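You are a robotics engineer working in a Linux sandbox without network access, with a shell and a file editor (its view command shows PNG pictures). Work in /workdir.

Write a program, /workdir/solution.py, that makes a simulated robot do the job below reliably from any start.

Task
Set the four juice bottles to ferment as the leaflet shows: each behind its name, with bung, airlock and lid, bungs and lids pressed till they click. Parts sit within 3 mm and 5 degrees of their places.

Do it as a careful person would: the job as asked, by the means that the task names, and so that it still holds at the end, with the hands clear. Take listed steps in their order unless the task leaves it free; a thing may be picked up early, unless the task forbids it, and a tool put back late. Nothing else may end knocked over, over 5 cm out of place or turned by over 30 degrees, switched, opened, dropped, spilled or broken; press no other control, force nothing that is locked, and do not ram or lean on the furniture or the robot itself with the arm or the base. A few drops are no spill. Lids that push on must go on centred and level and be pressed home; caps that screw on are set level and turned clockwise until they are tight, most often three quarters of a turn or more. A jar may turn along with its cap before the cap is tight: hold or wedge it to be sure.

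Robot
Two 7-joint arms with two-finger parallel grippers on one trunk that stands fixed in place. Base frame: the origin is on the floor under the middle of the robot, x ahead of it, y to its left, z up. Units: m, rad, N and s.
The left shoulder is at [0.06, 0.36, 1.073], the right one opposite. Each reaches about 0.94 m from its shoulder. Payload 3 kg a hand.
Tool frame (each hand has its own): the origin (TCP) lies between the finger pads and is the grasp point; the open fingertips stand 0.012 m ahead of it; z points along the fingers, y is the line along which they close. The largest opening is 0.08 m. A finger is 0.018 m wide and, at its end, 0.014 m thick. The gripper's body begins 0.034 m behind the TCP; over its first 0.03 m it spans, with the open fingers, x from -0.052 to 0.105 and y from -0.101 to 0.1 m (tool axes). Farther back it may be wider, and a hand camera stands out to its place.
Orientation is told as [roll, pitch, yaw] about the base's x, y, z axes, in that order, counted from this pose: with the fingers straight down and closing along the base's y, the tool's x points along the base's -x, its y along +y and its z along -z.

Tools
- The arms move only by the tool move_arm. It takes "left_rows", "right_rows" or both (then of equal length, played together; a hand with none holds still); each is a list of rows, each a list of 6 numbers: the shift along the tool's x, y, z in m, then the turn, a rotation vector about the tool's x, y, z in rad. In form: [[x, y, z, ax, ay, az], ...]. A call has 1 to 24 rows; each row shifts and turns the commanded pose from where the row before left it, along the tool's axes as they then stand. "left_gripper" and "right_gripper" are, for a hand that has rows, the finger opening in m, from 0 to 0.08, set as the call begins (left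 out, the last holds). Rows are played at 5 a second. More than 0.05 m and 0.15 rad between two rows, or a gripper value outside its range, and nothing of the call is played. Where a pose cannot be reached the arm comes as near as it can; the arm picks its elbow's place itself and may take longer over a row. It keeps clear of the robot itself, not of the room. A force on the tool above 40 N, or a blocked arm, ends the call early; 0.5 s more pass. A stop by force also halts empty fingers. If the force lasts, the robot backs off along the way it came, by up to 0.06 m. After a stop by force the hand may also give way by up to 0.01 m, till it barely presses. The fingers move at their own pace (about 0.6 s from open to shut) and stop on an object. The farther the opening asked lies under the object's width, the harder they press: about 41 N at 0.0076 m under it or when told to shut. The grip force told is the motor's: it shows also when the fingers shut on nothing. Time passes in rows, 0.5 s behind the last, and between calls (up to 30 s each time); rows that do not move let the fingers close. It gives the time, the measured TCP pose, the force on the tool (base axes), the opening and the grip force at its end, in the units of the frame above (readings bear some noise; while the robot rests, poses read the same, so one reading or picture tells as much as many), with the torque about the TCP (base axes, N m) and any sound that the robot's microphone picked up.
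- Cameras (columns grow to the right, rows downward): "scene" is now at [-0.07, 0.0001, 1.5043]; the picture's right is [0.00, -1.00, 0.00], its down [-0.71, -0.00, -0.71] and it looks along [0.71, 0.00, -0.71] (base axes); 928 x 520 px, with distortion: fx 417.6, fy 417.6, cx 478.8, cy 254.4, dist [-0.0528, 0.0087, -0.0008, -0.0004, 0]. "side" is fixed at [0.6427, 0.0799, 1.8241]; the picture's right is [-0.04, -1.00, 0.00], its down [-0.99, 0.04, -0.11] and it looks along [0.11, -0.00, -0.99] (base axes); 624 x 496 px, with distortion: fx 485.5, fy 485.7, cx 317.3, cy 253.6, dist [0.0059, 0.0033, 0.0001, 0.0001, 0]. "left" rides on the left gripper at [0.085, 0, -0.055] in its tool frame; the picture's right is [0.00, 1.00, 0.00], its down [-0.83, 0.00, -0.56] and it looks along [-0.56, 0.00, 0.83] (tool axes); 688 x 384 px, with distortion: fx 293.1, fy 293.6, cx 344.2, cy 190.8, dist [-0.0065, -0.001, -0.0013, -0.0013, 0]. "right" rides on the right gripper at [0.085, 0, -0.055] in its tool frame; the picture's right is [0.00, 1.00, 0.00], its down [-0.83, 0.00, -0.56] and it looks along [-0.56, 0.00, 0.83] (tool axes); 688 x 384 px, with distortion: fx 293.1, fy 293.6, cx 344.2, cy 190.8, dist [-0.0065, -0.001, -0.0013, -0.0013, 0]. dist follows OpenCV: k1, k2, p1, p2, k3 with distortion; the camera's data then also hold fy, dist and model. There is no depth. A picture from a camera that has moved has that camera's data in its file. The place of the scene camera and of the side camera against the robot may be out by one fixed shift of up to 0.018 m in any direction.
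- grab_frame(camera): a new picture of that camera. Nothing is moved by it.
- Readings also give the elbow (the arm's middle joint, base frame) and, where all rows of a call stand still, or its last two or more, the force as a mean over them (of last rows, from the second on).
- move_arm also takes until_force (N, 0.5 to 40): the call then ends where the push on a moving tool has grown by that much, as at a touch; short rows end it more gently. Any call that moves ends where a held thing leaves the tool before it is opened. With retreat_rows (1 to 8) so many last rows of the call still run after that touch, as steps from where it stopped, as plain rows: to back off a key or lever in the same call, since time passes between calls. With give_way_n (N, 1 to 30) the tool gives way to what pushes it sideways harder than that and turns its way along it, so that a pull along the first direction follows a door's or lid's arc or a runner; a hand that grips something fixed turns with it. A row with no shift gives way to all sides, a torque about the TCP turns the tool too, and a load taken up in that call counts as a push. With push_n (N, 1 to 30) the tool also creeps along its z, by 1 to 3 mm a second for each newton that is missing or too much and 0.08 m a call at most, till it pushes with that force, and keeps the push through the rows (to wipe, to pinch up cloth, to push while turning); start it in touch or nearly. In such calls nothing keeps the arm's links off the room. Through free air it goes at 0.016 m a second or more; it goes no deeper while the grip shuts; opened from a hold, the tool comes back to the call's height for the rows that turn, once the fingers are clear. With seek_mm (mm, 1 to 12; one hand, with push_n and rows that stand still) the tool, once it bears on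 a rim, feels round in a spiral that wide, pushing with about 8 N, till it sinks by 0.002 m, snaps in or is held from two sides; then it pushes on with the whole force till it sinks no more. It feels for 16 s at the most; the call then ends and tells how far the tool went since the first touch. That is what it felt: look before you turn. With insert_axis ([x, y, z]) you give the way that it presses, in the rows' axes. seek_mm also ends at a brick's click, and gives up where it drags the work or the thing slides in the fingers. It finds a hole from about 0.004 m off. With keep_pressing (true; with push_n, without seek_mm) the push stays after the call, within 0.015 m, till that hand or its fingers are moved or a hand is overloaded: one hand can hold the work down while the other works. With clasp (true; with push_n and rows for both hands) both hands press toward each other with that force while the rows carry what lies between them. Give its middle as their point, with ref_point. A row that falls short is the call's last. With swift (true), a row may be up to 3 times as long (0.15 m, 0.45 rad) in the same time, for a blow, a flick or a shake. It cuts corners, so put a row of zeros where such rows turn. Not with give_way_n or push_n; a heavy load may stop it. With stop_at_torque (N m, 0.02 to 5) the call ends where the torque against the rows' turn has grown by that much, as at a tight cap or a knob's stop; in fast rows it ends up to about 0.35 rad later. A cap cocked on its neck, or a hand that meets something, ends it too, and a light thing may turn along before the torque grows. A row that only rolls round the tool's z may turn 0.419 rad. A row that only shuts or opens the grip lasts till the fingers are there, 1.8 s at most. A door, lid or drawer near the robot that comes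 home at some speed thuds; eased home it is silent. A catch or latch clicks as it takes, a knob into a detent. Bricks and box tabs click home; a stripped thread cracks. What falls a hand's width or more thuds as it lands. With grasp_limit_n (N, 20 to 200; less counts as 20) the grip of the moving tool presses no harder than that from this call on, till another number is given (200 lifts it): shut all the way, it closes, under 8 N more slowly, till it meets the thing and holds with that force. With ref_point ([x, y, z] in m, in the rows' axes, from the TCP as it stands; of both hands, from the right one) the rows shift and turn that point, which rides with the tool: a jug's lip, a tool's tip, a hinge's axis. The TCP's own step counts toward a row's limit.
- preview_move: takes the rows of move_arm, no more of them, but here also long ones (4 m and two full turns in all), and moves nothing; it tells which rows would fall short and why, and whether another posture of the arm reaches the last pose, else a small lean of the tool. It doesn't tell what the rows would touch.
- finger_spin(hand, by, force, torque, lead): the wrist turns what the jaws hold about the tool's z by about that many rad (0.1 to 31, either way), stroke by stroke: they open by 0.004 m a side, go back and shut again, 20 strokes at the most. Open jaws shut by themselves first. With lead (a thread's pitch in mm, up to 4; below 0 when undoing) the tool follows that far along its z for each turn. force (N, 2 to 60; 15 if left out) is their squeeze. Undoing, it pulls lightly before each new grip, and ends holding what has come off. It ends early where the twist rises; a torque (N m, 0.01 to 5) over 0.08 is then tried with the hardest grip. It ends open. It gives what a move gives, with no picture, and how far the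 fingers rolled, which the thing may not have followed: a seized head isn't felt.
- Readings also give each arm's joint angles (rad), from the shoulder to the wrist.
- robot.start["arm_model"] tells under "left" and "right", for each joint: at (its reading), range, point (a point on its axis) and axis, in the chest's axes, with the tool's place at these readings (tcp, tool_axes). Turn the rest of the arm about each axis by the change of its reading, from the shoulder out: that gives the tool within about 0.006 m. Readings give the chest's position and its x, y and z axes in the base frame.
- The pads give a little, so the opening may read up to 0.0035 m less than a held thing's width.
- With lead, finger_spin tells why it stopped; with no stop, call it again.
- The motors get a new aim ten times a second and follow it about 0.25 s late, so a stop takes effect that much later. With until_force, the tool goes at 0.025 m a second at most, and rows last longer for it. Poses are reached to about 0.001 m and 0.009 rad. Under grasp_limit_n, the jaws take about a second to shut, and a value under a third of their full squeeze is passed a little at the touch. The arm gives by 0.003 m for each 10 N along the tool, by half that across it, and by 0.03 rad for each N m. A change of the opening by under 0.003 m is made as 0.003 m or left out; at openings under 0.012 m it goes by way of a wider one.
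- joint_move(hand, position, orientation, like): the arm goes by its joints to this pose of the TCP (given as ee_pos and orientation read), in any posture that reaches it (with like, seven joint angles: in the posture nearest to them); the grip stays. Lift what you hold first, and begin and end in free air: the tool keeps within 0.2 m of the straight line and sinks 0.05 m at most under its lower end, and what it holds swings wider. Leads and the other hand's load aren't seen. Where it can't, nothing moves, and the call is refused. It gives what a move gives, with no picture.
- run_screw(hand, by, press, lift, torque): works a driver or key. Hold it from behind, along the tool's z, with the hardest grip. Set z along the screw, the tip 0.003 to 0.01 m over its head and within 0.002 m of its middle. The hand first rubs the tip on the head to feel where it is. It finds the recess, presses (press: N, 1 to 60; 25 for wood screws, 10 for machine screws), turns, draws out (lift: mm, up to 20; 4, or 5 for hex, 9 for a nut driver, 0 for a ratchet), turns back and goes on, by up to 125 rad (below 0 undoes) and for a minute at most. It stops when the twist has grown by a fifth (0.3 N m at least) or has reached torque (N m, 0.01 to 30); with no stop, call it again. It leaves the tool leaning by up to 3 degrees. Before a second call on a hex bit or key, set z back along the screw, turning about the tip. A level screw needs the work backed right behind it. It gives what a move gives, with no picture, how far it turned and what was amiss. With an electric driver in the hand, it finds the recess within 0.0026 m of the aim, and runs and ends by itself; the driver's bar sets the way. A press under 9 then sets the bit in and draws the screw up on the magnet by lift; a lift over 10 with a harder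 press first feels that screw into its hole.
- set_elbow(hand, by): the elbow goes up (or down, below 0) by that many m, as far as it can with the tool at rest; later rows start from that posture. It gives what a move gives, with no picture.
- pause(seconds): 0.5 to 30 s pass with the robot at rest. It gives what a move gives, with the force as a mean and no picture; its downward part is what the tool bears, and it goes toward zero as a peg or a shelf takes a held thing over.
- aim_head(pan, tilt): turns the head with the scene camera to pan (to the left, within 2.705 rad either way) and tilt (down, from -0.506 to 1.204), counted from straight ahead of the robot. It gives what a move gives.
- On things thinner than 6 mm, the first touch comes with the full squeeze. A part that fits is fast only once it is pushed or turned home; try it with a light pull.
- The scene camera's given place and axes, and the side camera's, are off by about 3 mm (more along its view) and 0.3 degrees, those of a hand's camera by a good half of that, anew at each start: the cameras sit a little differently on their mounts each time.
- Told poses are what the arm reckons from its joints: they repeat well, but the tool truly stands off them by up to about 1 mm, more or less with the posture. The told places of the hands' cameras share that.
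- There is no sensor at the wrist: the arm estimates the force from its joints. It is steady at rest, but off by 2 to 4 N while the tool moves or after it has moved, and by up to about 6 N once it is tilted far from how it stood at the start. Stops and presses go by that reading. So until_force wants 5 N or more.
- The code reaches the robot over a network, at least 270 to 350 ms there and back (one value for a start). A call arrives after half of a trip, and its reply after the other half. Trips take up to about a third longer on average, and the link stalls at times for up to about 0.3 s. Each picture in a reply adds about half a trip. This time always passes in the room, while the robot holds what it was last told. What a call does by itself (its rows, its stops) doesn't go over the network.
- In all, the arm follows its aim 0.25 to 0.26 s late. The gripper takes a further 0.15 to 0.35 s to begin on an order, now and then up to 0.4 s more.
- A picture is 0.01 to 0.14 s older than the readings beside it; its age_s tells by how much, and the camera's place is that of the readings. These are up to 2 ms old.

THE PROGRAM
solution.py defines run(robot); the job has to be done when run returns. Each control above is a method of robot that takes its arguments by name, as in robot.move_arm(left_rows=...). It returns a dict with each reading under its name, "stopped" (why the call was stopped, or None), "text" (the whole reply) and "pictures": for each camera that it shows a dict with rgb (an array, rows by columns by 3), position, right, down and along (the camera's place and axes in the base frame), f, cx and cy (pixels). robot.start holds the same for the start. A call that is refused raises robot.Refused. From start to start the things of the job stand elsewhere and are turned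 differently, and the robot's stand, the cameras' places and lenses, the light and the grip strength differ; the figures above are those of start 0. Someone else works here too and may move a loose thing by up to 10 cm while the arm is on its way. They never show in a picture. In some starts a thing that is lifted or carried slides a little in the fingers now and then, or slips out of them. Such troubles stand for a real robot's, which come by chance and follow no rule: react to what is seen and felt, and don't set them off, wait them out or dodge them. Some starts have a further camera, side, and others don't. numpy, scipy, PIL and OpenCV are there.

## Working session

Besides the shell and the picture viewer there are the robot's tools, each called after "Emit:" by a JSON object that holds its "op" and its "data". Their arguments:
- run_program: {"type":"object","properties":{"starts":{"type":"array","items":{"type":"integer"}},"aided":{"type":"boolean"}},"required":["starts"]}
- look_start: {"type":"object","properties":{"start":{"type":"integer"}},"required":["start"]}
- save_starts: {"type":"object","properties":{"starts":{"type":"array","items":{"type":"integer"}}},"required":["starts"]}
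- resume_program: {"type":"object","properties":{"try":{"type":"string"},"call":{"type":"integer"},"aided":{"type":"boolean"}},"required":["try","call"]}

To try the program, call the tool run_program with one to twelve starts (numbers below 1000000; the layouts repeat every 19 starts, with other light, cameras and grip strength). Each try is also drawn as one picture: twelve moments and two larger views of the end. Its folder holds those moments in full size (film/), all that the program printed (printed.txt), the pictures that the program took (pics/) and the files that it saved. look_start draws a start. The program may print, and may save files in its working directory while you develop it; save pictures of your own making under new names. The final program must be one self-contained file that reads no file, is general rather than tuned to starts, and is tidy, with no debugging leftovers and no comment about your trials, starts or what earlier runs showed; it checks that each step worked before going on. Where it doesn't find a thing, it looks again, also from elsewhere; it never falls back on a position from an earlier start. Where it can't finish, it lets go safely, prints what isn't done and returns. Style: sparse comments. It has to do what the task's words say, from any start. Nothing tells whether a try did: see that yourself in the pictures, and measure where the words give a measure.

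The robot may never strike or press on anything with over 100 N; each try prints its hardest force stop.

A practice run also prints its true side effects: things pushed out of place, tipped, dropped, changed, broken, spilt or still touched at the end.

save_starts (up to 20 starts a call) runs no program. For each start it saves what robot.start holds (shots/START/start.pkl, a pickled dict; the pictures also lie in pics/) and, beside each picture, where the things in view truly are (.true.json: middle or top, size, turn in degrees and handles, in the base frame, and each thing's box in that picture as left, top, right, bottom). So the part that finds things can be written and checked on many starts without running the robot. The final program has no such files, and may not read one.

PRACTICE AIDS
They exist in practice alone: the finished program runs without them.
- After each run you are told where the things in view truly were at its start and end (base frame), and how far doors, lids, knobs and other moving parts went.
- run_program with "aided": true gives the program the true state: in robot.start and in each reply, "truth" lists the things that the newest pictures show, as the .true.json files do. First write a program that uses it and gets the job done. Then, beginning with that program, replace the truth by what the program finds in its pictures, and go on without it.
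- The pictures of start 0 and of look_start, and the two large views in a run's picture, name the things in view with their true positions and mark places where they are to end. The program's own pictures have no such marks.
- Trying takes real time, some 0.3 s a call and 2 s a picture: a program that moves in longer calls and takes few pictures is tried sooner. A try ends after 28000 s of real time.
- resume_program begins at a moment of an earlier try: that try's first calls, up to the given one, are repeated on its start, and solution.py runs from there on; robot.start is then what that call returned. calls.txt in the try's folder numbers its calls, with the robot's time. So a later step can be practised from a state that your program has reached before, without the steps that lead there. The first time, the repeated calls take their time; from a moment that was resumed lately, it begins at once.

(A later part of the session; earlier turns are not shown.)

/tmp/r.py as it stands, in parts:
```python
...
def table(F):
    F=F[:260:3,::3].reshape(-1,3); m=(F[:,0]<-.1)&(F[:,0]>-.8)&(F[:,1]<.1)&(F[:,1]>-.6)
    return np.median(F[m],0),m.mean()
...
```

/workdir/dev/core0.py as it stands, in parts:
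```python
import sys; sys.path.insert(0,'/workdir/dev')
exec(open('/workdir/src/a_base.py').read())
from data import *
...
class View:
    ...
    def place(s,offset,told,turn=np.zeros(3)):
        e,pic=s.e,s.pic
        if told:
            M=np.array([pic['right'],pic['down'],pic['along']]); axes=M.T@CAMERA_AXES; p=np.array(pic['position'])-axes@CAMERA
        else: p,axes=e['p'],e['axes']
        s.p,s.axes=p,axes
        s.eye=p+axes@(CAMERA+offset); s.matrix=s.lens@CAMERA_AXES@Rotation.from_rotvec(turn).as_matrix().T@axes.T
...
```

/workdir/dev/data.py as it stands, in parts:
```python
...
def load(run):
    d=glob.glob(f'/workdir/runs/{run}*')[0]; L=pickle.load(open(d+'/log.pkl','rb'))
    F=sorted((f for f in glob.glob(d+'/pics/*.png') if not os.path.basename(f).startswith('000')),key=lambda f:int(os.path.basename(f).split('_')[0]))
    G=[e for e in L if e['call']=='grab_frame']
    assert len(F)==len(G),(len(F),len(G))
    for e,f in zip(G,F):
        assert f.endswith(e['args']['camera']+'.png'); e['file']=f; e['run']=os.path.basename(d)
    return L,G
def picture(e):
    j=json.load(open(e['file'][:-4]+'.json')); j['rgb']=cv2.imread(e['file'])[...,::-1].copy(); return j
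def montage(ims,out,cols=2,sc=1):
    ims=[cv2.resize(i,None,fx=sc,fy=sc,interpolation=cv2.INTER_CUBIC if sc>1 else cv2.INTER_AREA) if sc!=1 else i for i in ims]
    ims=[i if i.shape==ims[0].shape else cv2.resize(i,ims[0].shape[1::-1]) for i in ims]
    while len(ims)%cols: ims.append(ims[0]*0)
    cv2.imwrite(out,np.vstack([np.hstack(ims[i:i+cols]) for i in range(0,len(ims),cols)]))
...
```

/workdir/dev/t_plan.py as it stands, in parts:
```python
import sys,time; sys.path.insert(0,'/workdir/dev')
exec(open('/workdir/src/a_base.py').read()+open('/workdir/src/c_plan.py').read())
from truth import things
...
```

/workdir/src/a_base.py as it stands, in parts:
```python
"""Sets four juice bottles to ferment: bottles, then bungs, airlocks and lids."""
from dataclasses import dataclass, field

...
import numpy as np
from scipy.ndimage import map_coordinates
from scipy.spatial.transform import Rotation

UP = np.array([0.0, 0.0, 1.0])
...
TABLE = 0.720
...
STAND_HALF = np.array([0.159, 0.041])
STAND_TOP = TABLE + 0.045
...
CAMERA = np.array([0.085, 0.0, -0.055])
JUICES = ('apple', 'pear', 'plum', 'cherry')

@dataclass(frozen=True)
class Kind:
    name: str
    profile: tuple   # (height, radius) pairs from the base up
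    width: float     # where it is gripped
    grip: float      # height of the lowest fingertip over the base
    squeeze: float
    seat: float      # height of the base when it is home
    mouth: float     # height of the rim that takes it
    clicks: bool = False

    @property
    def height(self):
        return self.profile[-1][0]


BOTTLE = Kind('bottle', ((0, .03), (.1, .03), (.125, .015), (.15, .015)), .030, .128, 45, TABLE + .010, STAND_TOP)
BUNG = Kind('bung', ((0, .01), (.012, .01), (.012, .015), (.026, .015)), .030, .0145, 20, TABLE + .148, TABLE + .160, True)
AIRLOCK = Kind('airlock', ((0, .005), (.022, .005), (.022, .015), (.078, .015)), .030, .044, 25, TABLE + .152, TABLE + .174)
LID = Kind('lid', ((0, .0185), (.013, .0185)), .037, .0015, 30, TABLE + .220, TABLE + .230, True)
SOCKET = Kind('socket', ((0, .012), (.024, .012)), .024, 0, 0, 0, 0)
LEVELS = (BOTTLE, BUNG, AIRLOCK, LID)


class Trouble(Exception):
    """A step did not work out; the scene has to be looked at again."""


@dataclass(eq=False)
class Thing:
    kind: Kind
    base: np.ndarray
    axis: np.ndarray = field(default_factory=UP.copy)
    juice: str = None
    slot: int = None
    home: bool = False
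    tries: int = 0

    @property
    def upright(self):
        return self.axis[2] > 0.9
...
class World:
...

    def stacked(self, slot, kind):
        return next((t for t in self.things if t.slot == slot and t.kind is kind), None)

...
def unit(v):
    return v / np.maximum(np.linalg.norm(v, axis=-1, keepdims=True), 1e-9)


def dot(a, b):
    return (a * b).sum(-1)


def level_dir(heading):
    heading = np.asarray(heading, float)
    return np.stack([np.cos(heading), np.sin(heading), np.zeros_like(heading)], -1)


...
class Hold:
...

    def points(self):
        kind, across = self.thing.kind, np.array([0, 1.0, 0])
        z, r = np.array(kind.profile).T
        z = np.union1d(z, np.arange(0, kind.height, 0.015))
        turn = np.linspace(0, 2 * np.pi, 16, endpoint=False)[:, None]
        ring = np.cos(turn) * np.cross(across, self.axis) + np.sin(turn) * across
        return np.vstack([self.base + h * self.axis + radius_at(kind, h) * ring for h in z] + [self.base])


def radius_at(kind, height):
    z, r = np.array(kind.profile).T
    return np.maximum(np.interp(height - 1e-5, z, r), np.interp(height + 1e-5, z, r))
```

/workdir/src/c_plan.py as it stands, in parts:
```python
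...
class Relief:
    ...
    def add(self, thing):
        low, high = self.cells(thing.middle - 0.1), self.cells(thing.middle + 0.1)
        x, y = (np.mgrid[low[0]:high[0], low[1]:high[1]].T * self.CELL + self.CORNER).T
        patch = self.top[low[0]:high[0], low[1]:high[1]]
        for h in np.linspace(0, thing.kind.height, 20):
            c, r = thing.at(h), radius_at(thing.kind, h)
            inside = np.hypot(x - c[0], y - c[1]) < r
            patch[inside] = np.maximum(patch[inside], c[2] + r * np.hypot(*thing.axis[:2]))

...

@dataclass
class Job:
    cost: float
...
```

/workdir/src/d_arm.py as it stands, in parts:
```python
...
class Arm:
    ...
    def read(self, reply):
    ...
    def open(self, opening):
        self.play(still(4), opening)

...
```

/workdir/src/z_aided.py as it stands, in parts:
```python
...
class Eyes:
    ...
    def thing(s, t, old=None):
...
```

View /workdir/dev/a.png

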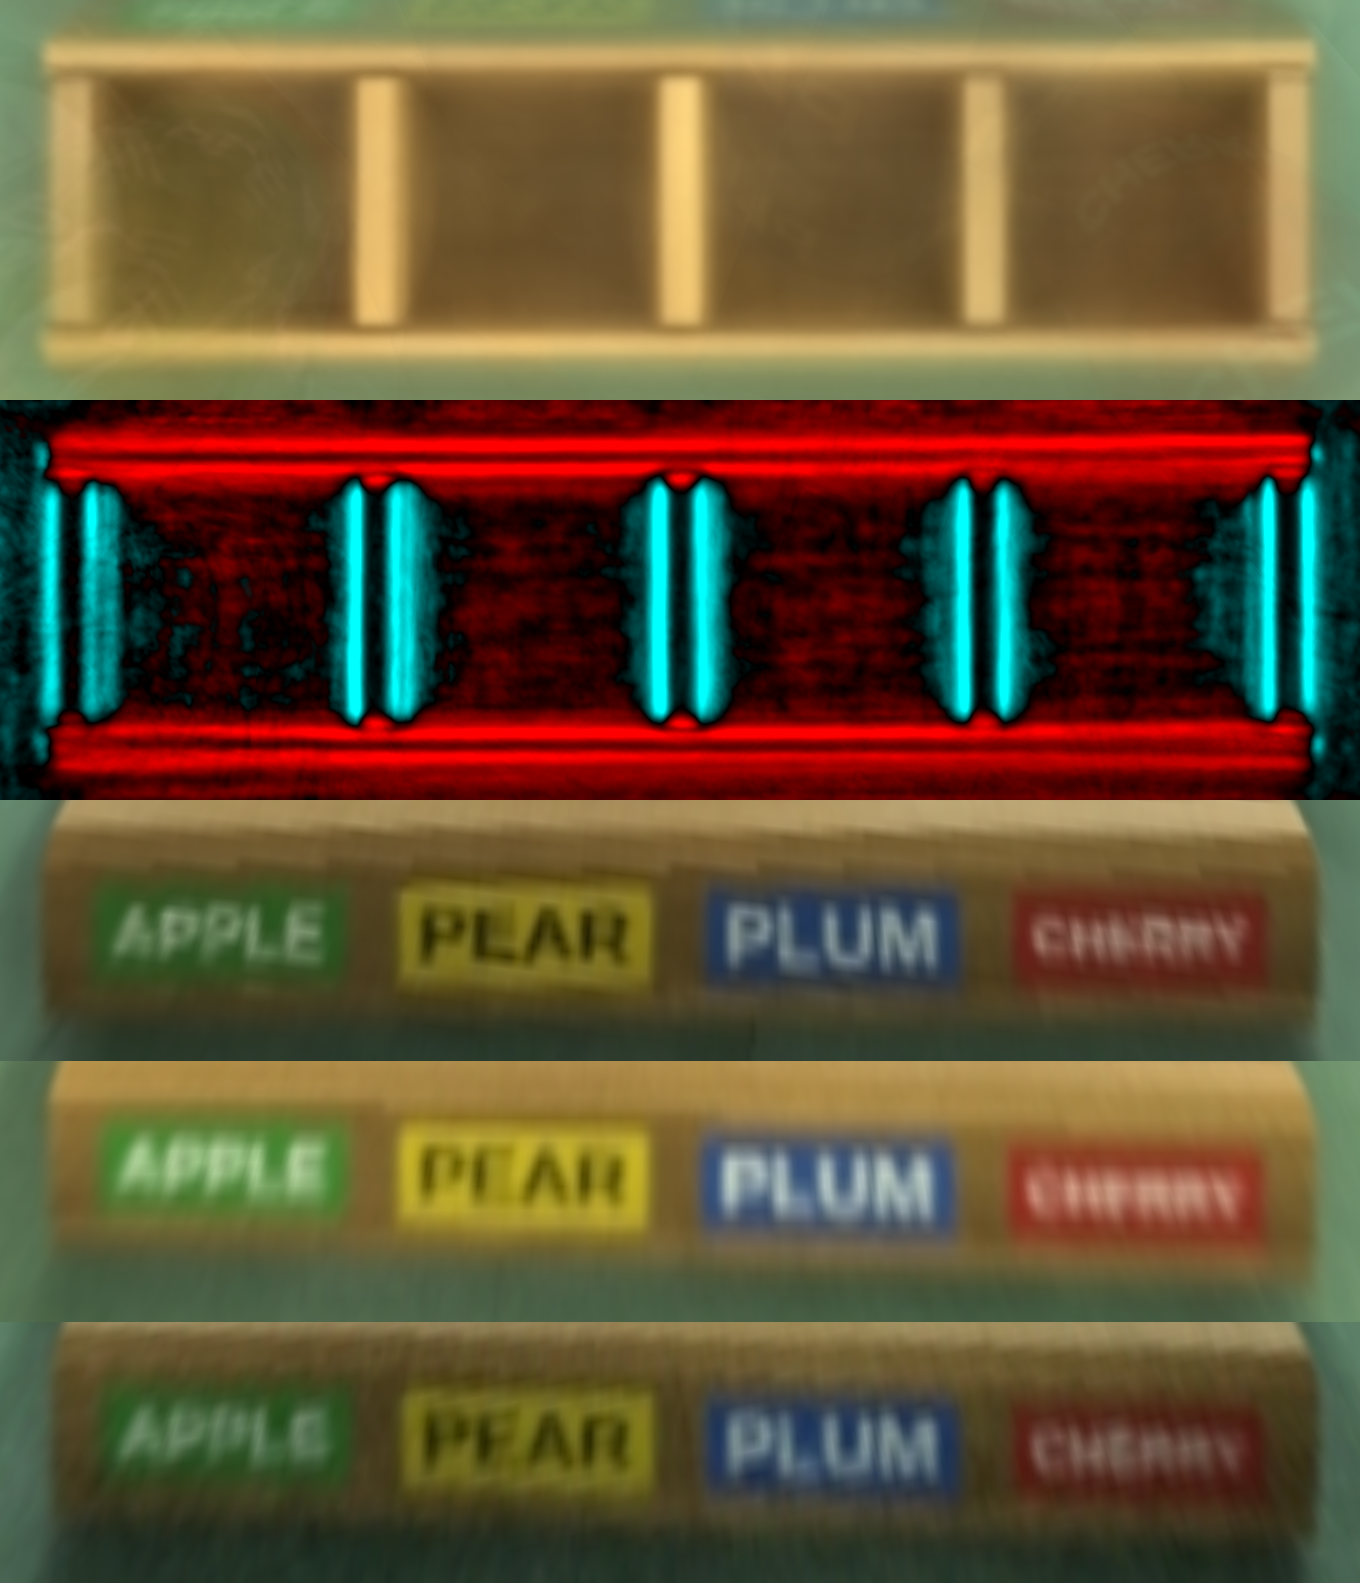

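```bash
cd /workdir; python3 - <<'E'
s=open('src/a_base.py').read()
old=s[s.index('@dataclass(frozen=True)\nclass Kind'):s.index('@dataclass\nclass World')]
new='''@dataclass(frozen=True)
class Kind:
    name: str
    profile: tuple       # (height, radius) from the base up
    rings: tuple         # (height, radius) of the circular edges that show
    walls: tuple         # (from, to, radius) of the cylinders that show
    core: tuple          # (height, radius) of inner rings that show the part's colour
    width: float = 0.0   # where it is gripped
    grip: float = 0.0    # height of the lowest fingertip over the base
    squeeze: float = 45
    seat: float = 0.0    # height of the base when it is home
    mouth: float = 0.0   # height of the rim that takes it
    clicks: bool = False

    @property
    def height(self):
        return self.profile[-1][0]

    def radius(self, height):
        z, r = np.array(self.profile).T
        return np.maximum(np.interp(height - 1e-5, z, r), np.interp(height + 1e-5, z, r))


BOTTLE = Kind('bottle', profile=((0, .03), (.1, .03), (.125, .015), (.15, .015)),
              rings=((.003, .0298), (.0465, .0304), (.086, .0303), (.102, .0245), (.15, .015), (.15, .0107)),
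              walls=((.003, .088, .03), (.126, .149, .015)), core=((.065, .018), (.08, .018), (.095, .016)),
              width=.030, grip=.128, seat=TABLE + .010, mouth=STAND_TOP)
BUNG = Kind('bung', profile=((0, .0097), (.012, .0097), (.012, .015), (.026, .015)),
            rings=((0, .0093), (.012, .015), (.0256, .015), (.0256, .006)),
            walls=((0, .012, .0097), (.012, .026, .015)), core=((.016, .011), (.022, .011)),
            width=.030, grip=.0145, squeeze=20, seat=TABLE + .148, mouth=TABLE + .160, clicks=True)
AIRLOCK = Kind('airlock', profile=((0, .005), (.022, .005), (.022, .015), (.078, .015)),
               rings=((0, .003), (.023, .0148), (.064, .007), (.078, .0145)),
               walls=((.003, .022, .005), (.023, .078, .015), (.041, .062, .009)),
               core=((.028, .011), (.04, .012), (.052, .012)),
               width=.030, grip=.044, seat=TABLE + .152, mouth=TABLE + .174)
LID = Kind('lid', profile=((0, .0185), (.013, .0185)), rings=((0, .0186), (.0128, .018)),
           walls=((0, .012, .0185),), core=((.007, .006), (.007, .014)),
           width=.037, grip=.0015, seat=TABLE + .220, mouth=TABLE + .230, clicks=True)
SOCKET = Kind('socket', profile=((0, .012), (.024, .012)), rings=((0, .012), (.024, .012), (.024, .0055)),
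              walls=((0, .024, .012),), core=((.024, .002),))
LEVELS = (BOTTLE, BUNG, AIRLOCK, LID)


class Trouble(Exception):
    """A step did not work out; the scene has to be looked at again."""


@dataclass(eq=False)
class Thing:
    kind: Kind
    base: np.ndarray
    axis: np.ndarray = field(default_factory=UP.copy)
    juice: str = None
    slot: int = None
    home: bool = False
    tries: int = 0

    @property
    def upright(self):
        return self.axis[2] > 0.9

    @property
    def shade(self):
        return self.juice or self.kind.name

    @property
    def middle(self):
        return self.at(self.kind.height / 2)

    @property
    def span(self):
        return np.hypot(self.kind.height / 2, max(r for _, r in self.kind.profile))

    @property
    def bottom(self):
        return min(self.at(h)[2] - r * np.hypot(*self.axis[:2]) for h, r in self.kind.profile)

    def at(self, height):
        return self.base + height * self.axis

    def moved(self, shift, turn=(0, 0, 0)):
        axis = Rotation.from_rotvec(turn).apply(self.axis)
        return replace(self, base=self.middle + shift - axis * self.kind.height / 2, axis=axis)

    def holds(self, points, margin=0.0):
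        height = (points - self.base) @ self.axis
        off = np.linalg.norm(points - self.at(height[..., None]), axis=-1)
        return (height > -margin) & (height < self.kind.height + margin) & (off < self.kind.radius(height) + margin)

    def spokes(self, toward, angles):
        across = unit(np.cross(self.axis, toward + 1e-7 * np.array([1, 2, 3])))
        return np.cos(angles)[:, None] * np.cross(across, self.axis) + np.sin(angles)[:, None] * across

    def circles(self, rings, count):
        spokes = self.spokes(UP, np.linspace(0, 2 * np.pi, count, endpoint=False))
        return np.vstack([self.at(h) + r * spokes for h, r in rings])

    def core(self):
        return self.circles(self.kind.core, 8)

    def outline(self, eye):
        """Points on the edges that face the eye, and the step along the edge that each stands for."""
        toward, points, steps = eye - self.base, [], []
        for h, r in self.kind.rings:
            count = 2 * int(8 + 400 * r)
            spokes = self.spokes(toward, (np.arange(count) + 0.5) * 2 * np.pi / count)
            points.append(self.at(h) + r * spokes)
            steps.append(np.cross(self.axis, spokes) * 2 * np.pi * r / count)
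        distance = np.linalg.norm(np.cross(toward, self.axis))
        for low, high, r in self.kind.walls:
            if distance > r:
                for spoke in self.spokes(toward, np.arccos(r / distance) * np.array([1, -1])):
                    line = segment(self.at(low) + r * spoke, self.at(high) + r * spoke, 0.004)
                    points.append(line[0])
                    steps.append(line[1])
        points, steps = np.vstack(points), np.vstack(steps)
        rays = points + np.geomspace(0.001, 1.5 * self.span, 16)[:, None, None] * unit(eye - points)
        shown = self.holds(points, -0.003) | ~self.holds(rays, -0.0008).any(0)
        return points[shown], steps[shown]


@dataclass(eq=False)
class Stand:
    centre: np.ndarray
    yaw: float
    names: tuple = None
    shade = 'stand'
    span = 0.17

    @property
    def axes(self):
        c, s = np.cos(self.yaw), np.sin(self.yaw)
        return np.array([[c, s], [-s, c]])

    @property
    def middle(self):
        return np.append(self.centre, (TABLE + STAND_TOP) / 2)

    def point(self, along, across, z):
        along, across, z = np.broadcast_arrays(along, across, z)
        xy = self.centre + np.stack([along, across], -1) @ self.axes
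        return np.concatenate([xy, z[..., None]], -1)

    def moved(self, shift, turn=(0, 0, 0)):
        return replace(self, centre=self.centre + shift[:2], yaw=self.yaw + turn[2])

    def holds(self, points, margin=0.0):
        inside = (np.abs((points[..., :2] - self.centre) @ self.axes.T) < STAND_HALF + margin).all(-1)
        return inside & (points[..., 2] < STAND_TOP + margin)

    def core(self):
        along, across = np.meshgrid(np.linspace(-.152, .152, 17), (-.036, .036))
        return np.vstack([self.point(along.ravel(), across.ravel(), STAND_TOP),
                          self.point(np.linspace(-.152, .152, 5), 0, STAND_TOP)])

    def outline(self, eye):
        ends = [((-.155, .155), side * y) for y in (.0331, .0391) for side in (1, -1)]
        ends += [(side * x, (-.03, .03)) for x in (.005, .071, .081, .147, .157) for side in (1, -1)]
        lines = [segment(*self.point(*end, STAND_TOP), 0.008) for end in ends]
        return tuple(np.vstack(part) for part in zip(*lines))


'''
s=s.replace(old,new).replace('import dataclass, field','import dataclass, field, replace').replace('from scipy.ndimage import map_coordinates\n','')
s=s.replace('''def level_dir(heading):''','''def segment(start, end, spacing):
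    count = int(np.linalg.norm(end - start) / spacing) + 1
    step = (end - start) / count
    return start + (np.arange(count)[:, None] + 0.5) * step, np.tile(step, (count, 1))


def level_dir(heading):''')
s=s[:s.index('    def points(self):')]+'''    def placed(self, p, axes):
        return replace(self.thing, base=p + axes @ self.base, axis=axes @ self.axis)

    def points(self):
        kind = self.thing.kind
        heights = np.union1d([h for h, _ in kind.profile], np.arange(0, kind.height, 0.015))
        return self.placed(np.zeros(3), np.eye(3)).circles([(h, kind.radius(h)) for h in heights] + [(0, 0)], 16)


'''
s=s.replace('''    def stacked(self, slot, kind):''','''    @property
    def solids(self):
        return self.things + ([self.stand] if self.stand else [])

    def stacked(self, slot, kind):''')
open('src/a_base.py','w').write(s)
s=open('src/c_plan.py').read().replace('radius_at(thing.kind, h)','thing.kind.radius(h)'); open('src/c_plan.py','w').write(s)
E
cat > src/b_vision.py <<'E'
# ---------------------------------------------------------------- seeing

# Colour ranges: log(red / green), log(blue / green) and log brightness, less those of the table top.
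SHADES = {
    'table': [((-.10, .10), (-.13, .13), (-1.2, .6))],
    'board': [((.25, .50), (-.35, .02), (-.05, 1.0))],
    'stand': [((.33, .66), (-.60, -.10), (-1.3, .45))],
    'socket': [((.20, .80), (-.70, .15), (-2.5, -.55))],
    'bung': [((.66, 1.2), (-.62, -.08), (-1.5, .6))],
    'airlock': [((-.05, .27), (.09, .45), (-.7, .6))],
    'lid': [((.13, .40), (.0, .40), (-.3, 1.3))],
    'apple': [((-.50, .05), (-1.1, -.32), (-1.4, .3)), ((.38, .70), (-1.5, -.65), (-1.0, .4))],
    'pear': [((.25, .52), (-1.6, -.70), (-1.2, .3)), ((.20, .40), (-.85, -.30), (-.6, .6))],
    'plum': [((-.45, .25), (.36, 1.2), (-1.4, .2)), ((.65, 1.5), (.14, .60), (-1.6, .1))],
    'cherry': [((.90, 2.0), (-.14, .18), (-1.6, .1))],
}
SHADES['bottle'] = [box for juice in JUICES for box in SHADES[juice]]

# Edges of a finger pad in the tool frame, y counted from the pad's face.
PAD_EDGES = np.array([((7, 1.5, 11.1), (7, 8.5, 11.1)), ((7, 10.5, 9), (7, 10.6, -4)), ((5, 7.85, -6), (-5, 7.85, -6)),
                      ((-7.7, 1.5, -6), (-7.7, 6.5, -6)), ((-7.7, -.45, -5), (-7.7, -.45, -2))]) / 1000
FINGER_PARTS = np.array([[(x, y, z) for x in (-8, 8) for y, z in corners] for corners in (
    ((-.5, 11.5), (15, 11.5), (15, -6.5), (-.5, -6.5)), ((7, -6), (17, -6), (30, -34), (10, -34)))]) / 1000


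def sample(image, pixels):
    count = pixels.size // 2
    flat = np.resize(pixels.astype(np.float32), (count // 512 + 1, 512, 2))
    values = cv2.remap(image, flat, None, cv2.INTER_LINEAR).reshape(-1, *image.shape[2:])
    return values[:count].reshape(pixels.shape[:-1] + image.shape[2:])


def grid(directions, reach, step):
    ticks = step * np.arange(-round(reach / step), round(reach / step) + 1)
    mesh = np.stack(np.meshgrid(*[ticks] * len(directions)), -1).reshape(-1, len(directions))
    return mesh[np.linalg.norm(mesh, axis=1) < reach + step / 2] @ np.array(directions)


class Camera:
    """A hand camera: how it sits on the gripper and how it renders the table's colour."""

    def __init__(self, picture, arm):
        self.place = (np.array(picture['position']) - arm.p) @ arm.axes
        self.axes = np.array([picture[key] for key in ('right', 'down', 'along')]) @ arm.axes
        self.table = None
        self.calibrated = False

    def calibrate(self, view):
        """Finds the camera's true place from where the finger pads show in its picture."""
        pads = Pads(view.p, view.axes, view.width)
        shifts = grid(view.axes.T, 0.008, 0.001)
        match = fit([pads], [view], [], shifts, freedoms(view.axes.T, 0.005))
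        if match.edge > 0.5:
            self.place = self.place - (match.model.middle - view.p) @ view.axes
            self.calibrated = True

    def balance(self, colour):
        sparse = colour[::4, ::4].reshape(-1, 3)
        if self.table is None:
            green = sparse[((sparse[:, :2] > -0.5) & (sparse[:, :2] < -0.07)).all(1)]
            self.table = np.median(green, 0) if len(green) else np.median(sparse, 0)
        green = sparse[(np.abs(sparse[:, :2] - self.table[:2]) < 0.08).all(1)]
        if len(green) > 0.04 * len(sparse):
            self.table = np.median(green, 0)
        return colour - self.table


@dataclass(eq=False)
class Pads:
    middle: np.ndarray
    axes: np.ndarray
    width: float
    shade = None

    def moved(self, shift, turn=None):
        return replace(self, middle=self.middle + shift)

    def outline(self, eye):
        ends = np.vstack([(PAD_EDGES + (0, self.width / 2, 0)) * (1, side, 1) for side in (1, -1)])
        lines = [segment(*(self.middle + pair @ self.axes.T), 0.001) for pair in ends]
        return tuple(np.vstack(part) for part in zip(*lines))


class View:
    """One picture with its place in the room, its edges and its colours."""

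    def __init__(self, picture, camera, arm, hold=None):
        self.p, self.axes, self.width = arm.p, arm.axes, arm.width
        self.load = [hold.placed(arm.p, arm.axes)] if hold else []
        self.eye = arm.p + arm.axes @ camera.place
        lens = np.array([[picture['f'], 0, picture['cx'] - 0.5],
                         [0, picture.get('fy', picture['f']), picture['cy'] - 0.5], [0, 0, 1]])
        self.focal, self.matrix = lens[0, 0], lens @ camera.axes @ arm.axes.T
        rgb = cv2.undistort(np.array(picture['rgb'], np.float32), lens, np.array(picture.get('dist', [0] * 5), float))
        rgb = cv2.GaussianBlur(rgb, (0, 0), 0.7)
        red, green, blue = np.log(rgb + 6).transpose(2, 0, 1)
        self.colour = camera.balance(np.dstack([red - green, blue - green, (red + green + blue) / 3]))
        # Edges are kept as doubled angles, scaled so that every clear edge peaks near one.
        gx, gy = (cv2.Sobel(rgb, -1, *order, scale=1 / 8) for order in ((1, 0), (0, 1)))
        edges = np.dstack([(gx * gx - gy * gy).sum(-1), 2 * (gx * gy).sum(-1)])
        peak = cv2.dilate(np.linalg.norm(edges, axis=-1), np.ones((5, 5)))
        noise = (0.025 * (cv2.blur(rgb.mean(-1), (9, 9)) + 30)) ** 2
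        self.maps = {0: edges / (peak + noise)[..., None]}
        self.open = np.zeros(peak.shape, np.float32)
        self.open[4:-4, 4:-4] = 1
        if camera.calibrated:
            for part in np.vstack([(FINGER_PARTS + (0, arm.width / 2, 0)) * (1, side, 1) for side in (1, -1)]):
                hull = cv2.convexHull(self.project(arm.p + part @ arm.axes.T).astype(np.int32))
                cv2.fillConvexPoly(self.open, hull, 0)
                cv2.polylines(self.open, [hull], True, 0, 5)

    def project(self, points):
        ray = (points - self.eye) @ self.matrix.T
        return ray[..., :2] / np.maximum(ray[..., 2:], 1e-3)

    def shade(self, name):
        if name not in self.maps:
            masks = [cv2.inRange(self.colour, *map(tuple, np.transpose(box))) for box in SHADES[name]]
            self.maps[name] = cv2.blur(np.max(masks, 0).astype(np.float32) / 255, (3, 3))
        return self.maps[name]

    def edge(self, pixels, normals, blur=0):
        """How clearly the picture has an edge across each normal."""
        if blur not in self.maps:
            self.maps[blur] = cv2.GaussianBlur(self.maps[0], (0, 0), blur) * (1 + blur ** 2) ** 0.5
        values, (x, y) = sample(self.maps[blur], pixels), normals.T
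        return values[..., 0] * (x * x - y * y) + values[..., 1] * (2 * x * y)

    def sees(self, points, solids=()):
        seen = sample(self.open, self.project(points)) > 0.99
        way = unit(self.eye - points)
        for solid in [*solids, *self.load]:
            along = dot(solid.middle - points, way)
            off = np.linalg.norm(points + along[..., None] * way - solid.middle, axis=-1)
            near = seen & (off < solid.span) & (along > -solid.span)
            if near.any():
                reach = np.maximum(along[near] + np.linspace(-1, 1, 17 + int(200 * solid.span))[:, None] * solid.span, 0.002)
                seen[near] = ~solid.holds(points[near] + reach[..., None] * way[near], -0.0005).any(0)
        return seen


@dataclass
class Match:
    model: object
    edge: float      # share of the outline that lies on edges
    fill: float      # share of the inside that has the right colour
    shown: float     # how many whole outlines the pictures show

    @property
    def score(self):
        return self.edge + 0.5 * self.fill


def freedoms(shifts=(), size=0.01, turns=(), angle=0.1):
    """Ways in which a model may move, as rows of shift and turn, each scaled to its likely size."""
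    sizes, angles = np.broadcast_to(size, len(shifts)), np.broadcast_to(angle, len(turns))
    return np.array([np.r_[s * way, 0, 0, 0] for s, way in zip(sizes, shifts)]
                    + [np.r_[0, 0, 0, a * way] for a, way in zip(angles, turns)])


def sightings(model, views, solids):
    """For each view: the unhidden outline points, their normals and their lengths in the picture."""
    for view in views:
        if sample(view.open, view.project(model.middle + model_box(model))).any():
            points, steps = model.outline(view.eye)
            seen = view.sees(points, solids)
            if seen.any():
                run = 100 * (view.project(points[seen] + steps[seen] / 100) - view.project(points[seen]))
                yield view, points[seen], unit(run)[:, ::-1] * (1, -1), np.linalg.norm(run, axis=1), seen.mean()


def model_box(model):
    return grid(np.eye(3), 1, 0.5) * getattr(model, 'span', 0.05)


def search(model, views, solids, shifts=np.zeros((1, 3))):
    """The best of these shifts of the model."""
    step = np.sort(np.linalg.norm(shifts, axis=1))[min(1, len(shifts) - 1)]
    edge, fill, length, count, shown = np.zeros(len(shifts)), np.zeros(len(shifts)), 1e-6, 1e-6, 0
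    for view, points, normals, lengths, share in sightings(model, views, solids):
        blur = int(0.5 * step * view.focal / np.linalg.norm(model.middle - view.eye) + 0.3)
        edge += view.edge(view.project(points + shifts[:, None]), normals, blur) @ lengths
        length, shown = length + lengths.sum(), shown + share
        if model.shade:
            core = model.core()
            core = core[view.sees(core, solids)]
            fill += sample(view.shade(model.shade), view.project(core + shifts[:, None])).sum(1)
            count += len(core)
    best = np.argmax(edge / length + 0.5 * fill / count)
    return Match(model.moved(shifts[best]), edge[best] / length, fill[best] / count, shown)


def align(model, views, solids, free):
    """Moves the model by least squares till its outline lies on the nearest edges."""
    start, amounts = model, np.zeros(len(free))
    for reach in (2.5, 2.0, 1.5, 1.2, 1.0, 1.0):
        normal, pull = np.eye(len(free)), -amounts
        offsets = reach * np.linspace(-2.5, 2.5, 21)[:, None]
        for view, points, normals, lengths, _ in sightings(model, views, solids):
            pixels = view.project(points)
            weight = np.maximum(view.edge(pixels + offsets[..., None] * normals, normals), 0) ** 2
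            weight *= np.exp(-0.5 * (offsets / reach) ** 2)
            miss = (weight * offsets).sum(0) / (weight.sum(0) + 1e-9)
            motion = free[:, None, :3] + np.cross(free[:, None, 3:], points - model.middle)
            slope = 100 * dot(view.project(points + motion / 100) - pixels, normals)
            weighted = slope * weight.max(0) * lengths / 8
            normal, pull = normal + weighted @ slope.T, pull + weighted @ miss
        amounts = amounts + np.linalg.solve(normal, pull)
        model = start.moved(*np.split(amounts @ free, 2))
    return search(model, views, solids)


def fit(starts, views, solids, shifts, free, keep=3):
    """The best match for a model that is tried in each of several poses at each shift."""
    rough = sorted((search(model, views, solids, shifts) for model in starts), key=lambda match: -match.score)
    return max((align(match.model, views, solids, free(match.model) if callable(free) else free)
                for match in rough[:keep]), key=lambda match: match.score)


E
cat > dev/core.py <<'E'
import sys,time; sys.path.insert(0,'/workdir/dev')
for f_ in ('a_base','b_vision','c_plan'): exec(compile(open(f'/workdir/src/{f_}.py').read(),f_,'exec'))
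from data import load,picture,montage,lab
import json,glob,pickle,types
np.set_printoptions(precision=2,suppress=True,linewidth=220)
RUNS=['008_start13','009_start31','009_start45','009_start57','009_start87']
def kind_of(n): return BOTTLE if 'bottle' in n else LID if 'lid' in n else BUNG if 'bung' in n else AIRLOCK
KIND={k.name:k for k in LEVELS+(SOCKET,)}
def from_truth(truth):
    out=[];stand=None
    for t in truth:
        if 'stand' in t['name']: stand=Stand(np.array(t['centre'][:2]),np.radians(t['yaw'])); continue
        k=kind_of(t['name']); c=np.array(t['centre']); a=UP.copy() if t['tilt']<45 else level_dir(np.radians(t['yaw']+90))
        th=Thing(k,c-a*k.height/2,a,t['name'].split()[0] if k is BOTTLE else None); th.tilt=t['tilt']; out.append(th)
    return out,stand
def arm_of(e): return types.SimpleNamespace(p=e['p'],axes=e['axes'],width=e['width'],hand=e['hand'])
def unplain(d): return Thing(KIND[d['kind']],d['base'].copy(),d['axis'].copy(),d['juice'],d['slot'],d['home'])
class Run:
    def __init__(s,run):
        s.name=run; s.L,G=load(run); s.G=[e for e in G if e.get('hand')]; s.cams={}
        for e in s.G:
            if e['hand'] not in s.cams:
                c=s.cams[e['hand']]=Camera(picture(e),arm_of(e)); c.calibrate(s.view(e)); assert c.calibrated
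    def view(s,e,hold=None):
        v=View(picture(e),s.cams[e['hand']],arm_of(e),hold); v.e=e; return v
def draw(v,models,solids=(),Z=1,im=None,col=(0,0,255)):
    if im is None:
        p=picture(v.e); K=np.array([[p['f'],0,p['cx']-.5],[0,p['fy'],p['cy']-.5],[0,0,1]])
        im=cv2.resize(cv2.undistort(p['rgb'][...,::-1].copy(),K,np.array(p['dist'],float)),None,fx=Z,fy=Z,interpolation=cv2.INTER_CUBIC)
    for m in models:
        for _,P,n,l,_ in sightings(m,[v],[s for s in solids if s is not m]):
            for q in (v.project(P)+.5)*Z-.5: cv2.circle(im,(int(round(q[0])),int(round(q[1]))),1 if Z>1.2 else 0,col,-1)
    return im
E
cat > dev/t1.py <<'E'
exec(open('/workdir/dev/core.py').read())
for run in RUNS:
    t=time.time(); r=Run(run); print(run,[1000*(c.place-CAMERA) for c in r.cams.values()],[c.table for c in r.cams.values()],time.time()-t)
r=Run('009_start57'); ims=[]
for e in r.G:
    if e['n'] in(5,30,105,249,317,211):
        v=r.view(e); T,st=from_truth(e['reply']['truth']); S=T+[st]*bool(st)
        im=draw(v,S,S,1.35); im[cv2.resize(v.open,im.shape[1::-1])<.5]//=2; ims.append(im)
montage(ims,'/workdir/dev/a.png',2)
E
python3 dev/t1.py
```

```text
008_start13 [array([-1.03,  0.66,  1.45]), array([ 1.28, -0.63, -2.44])] [array([-0.28, -0.22,  4.67], dtype=float32), array([-0.27, -0.23,  4.86], dtype=float32)] 0.16115093231201172
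009_start31 [array([-2.49, -0.78,  1.49]), array([-1.13,  0.6 , -0.96])] [array([-0.29, -0.23,  4.72], dtype=float32), array([-0.32, -0.22,  4.82], dtype=float32)] 0.15146183967590332
009_start45 [array([-0.67,  1.85,  1.32]), array([ 1.36, -0.76, -1.46])] [array([-0.13, -0.37,  4.84], dtype=float32), array([-0.24, -0.28,  4.92], dtype=float32)] 0.15323567390441895
009_start57 [array([-0.35, -0.07, -0.34]), array([-0.44, -0.58,  1.68])] [array([-0.33, -0.22,  4.76], dtype=float32), array([-0.29, -0.24,  4.75], dtype=float32)] 0.15643882751464844
009_start87 [array([ 0.77,  0.38, -0.18]), array([ 0.48, -1.45,  1.19])] [array([-0.31, -0.23,  4.6 ], dtype=float32), array([-0.34, -0.19,  4.69], dtype=float32)] 0.1670219898223877
```

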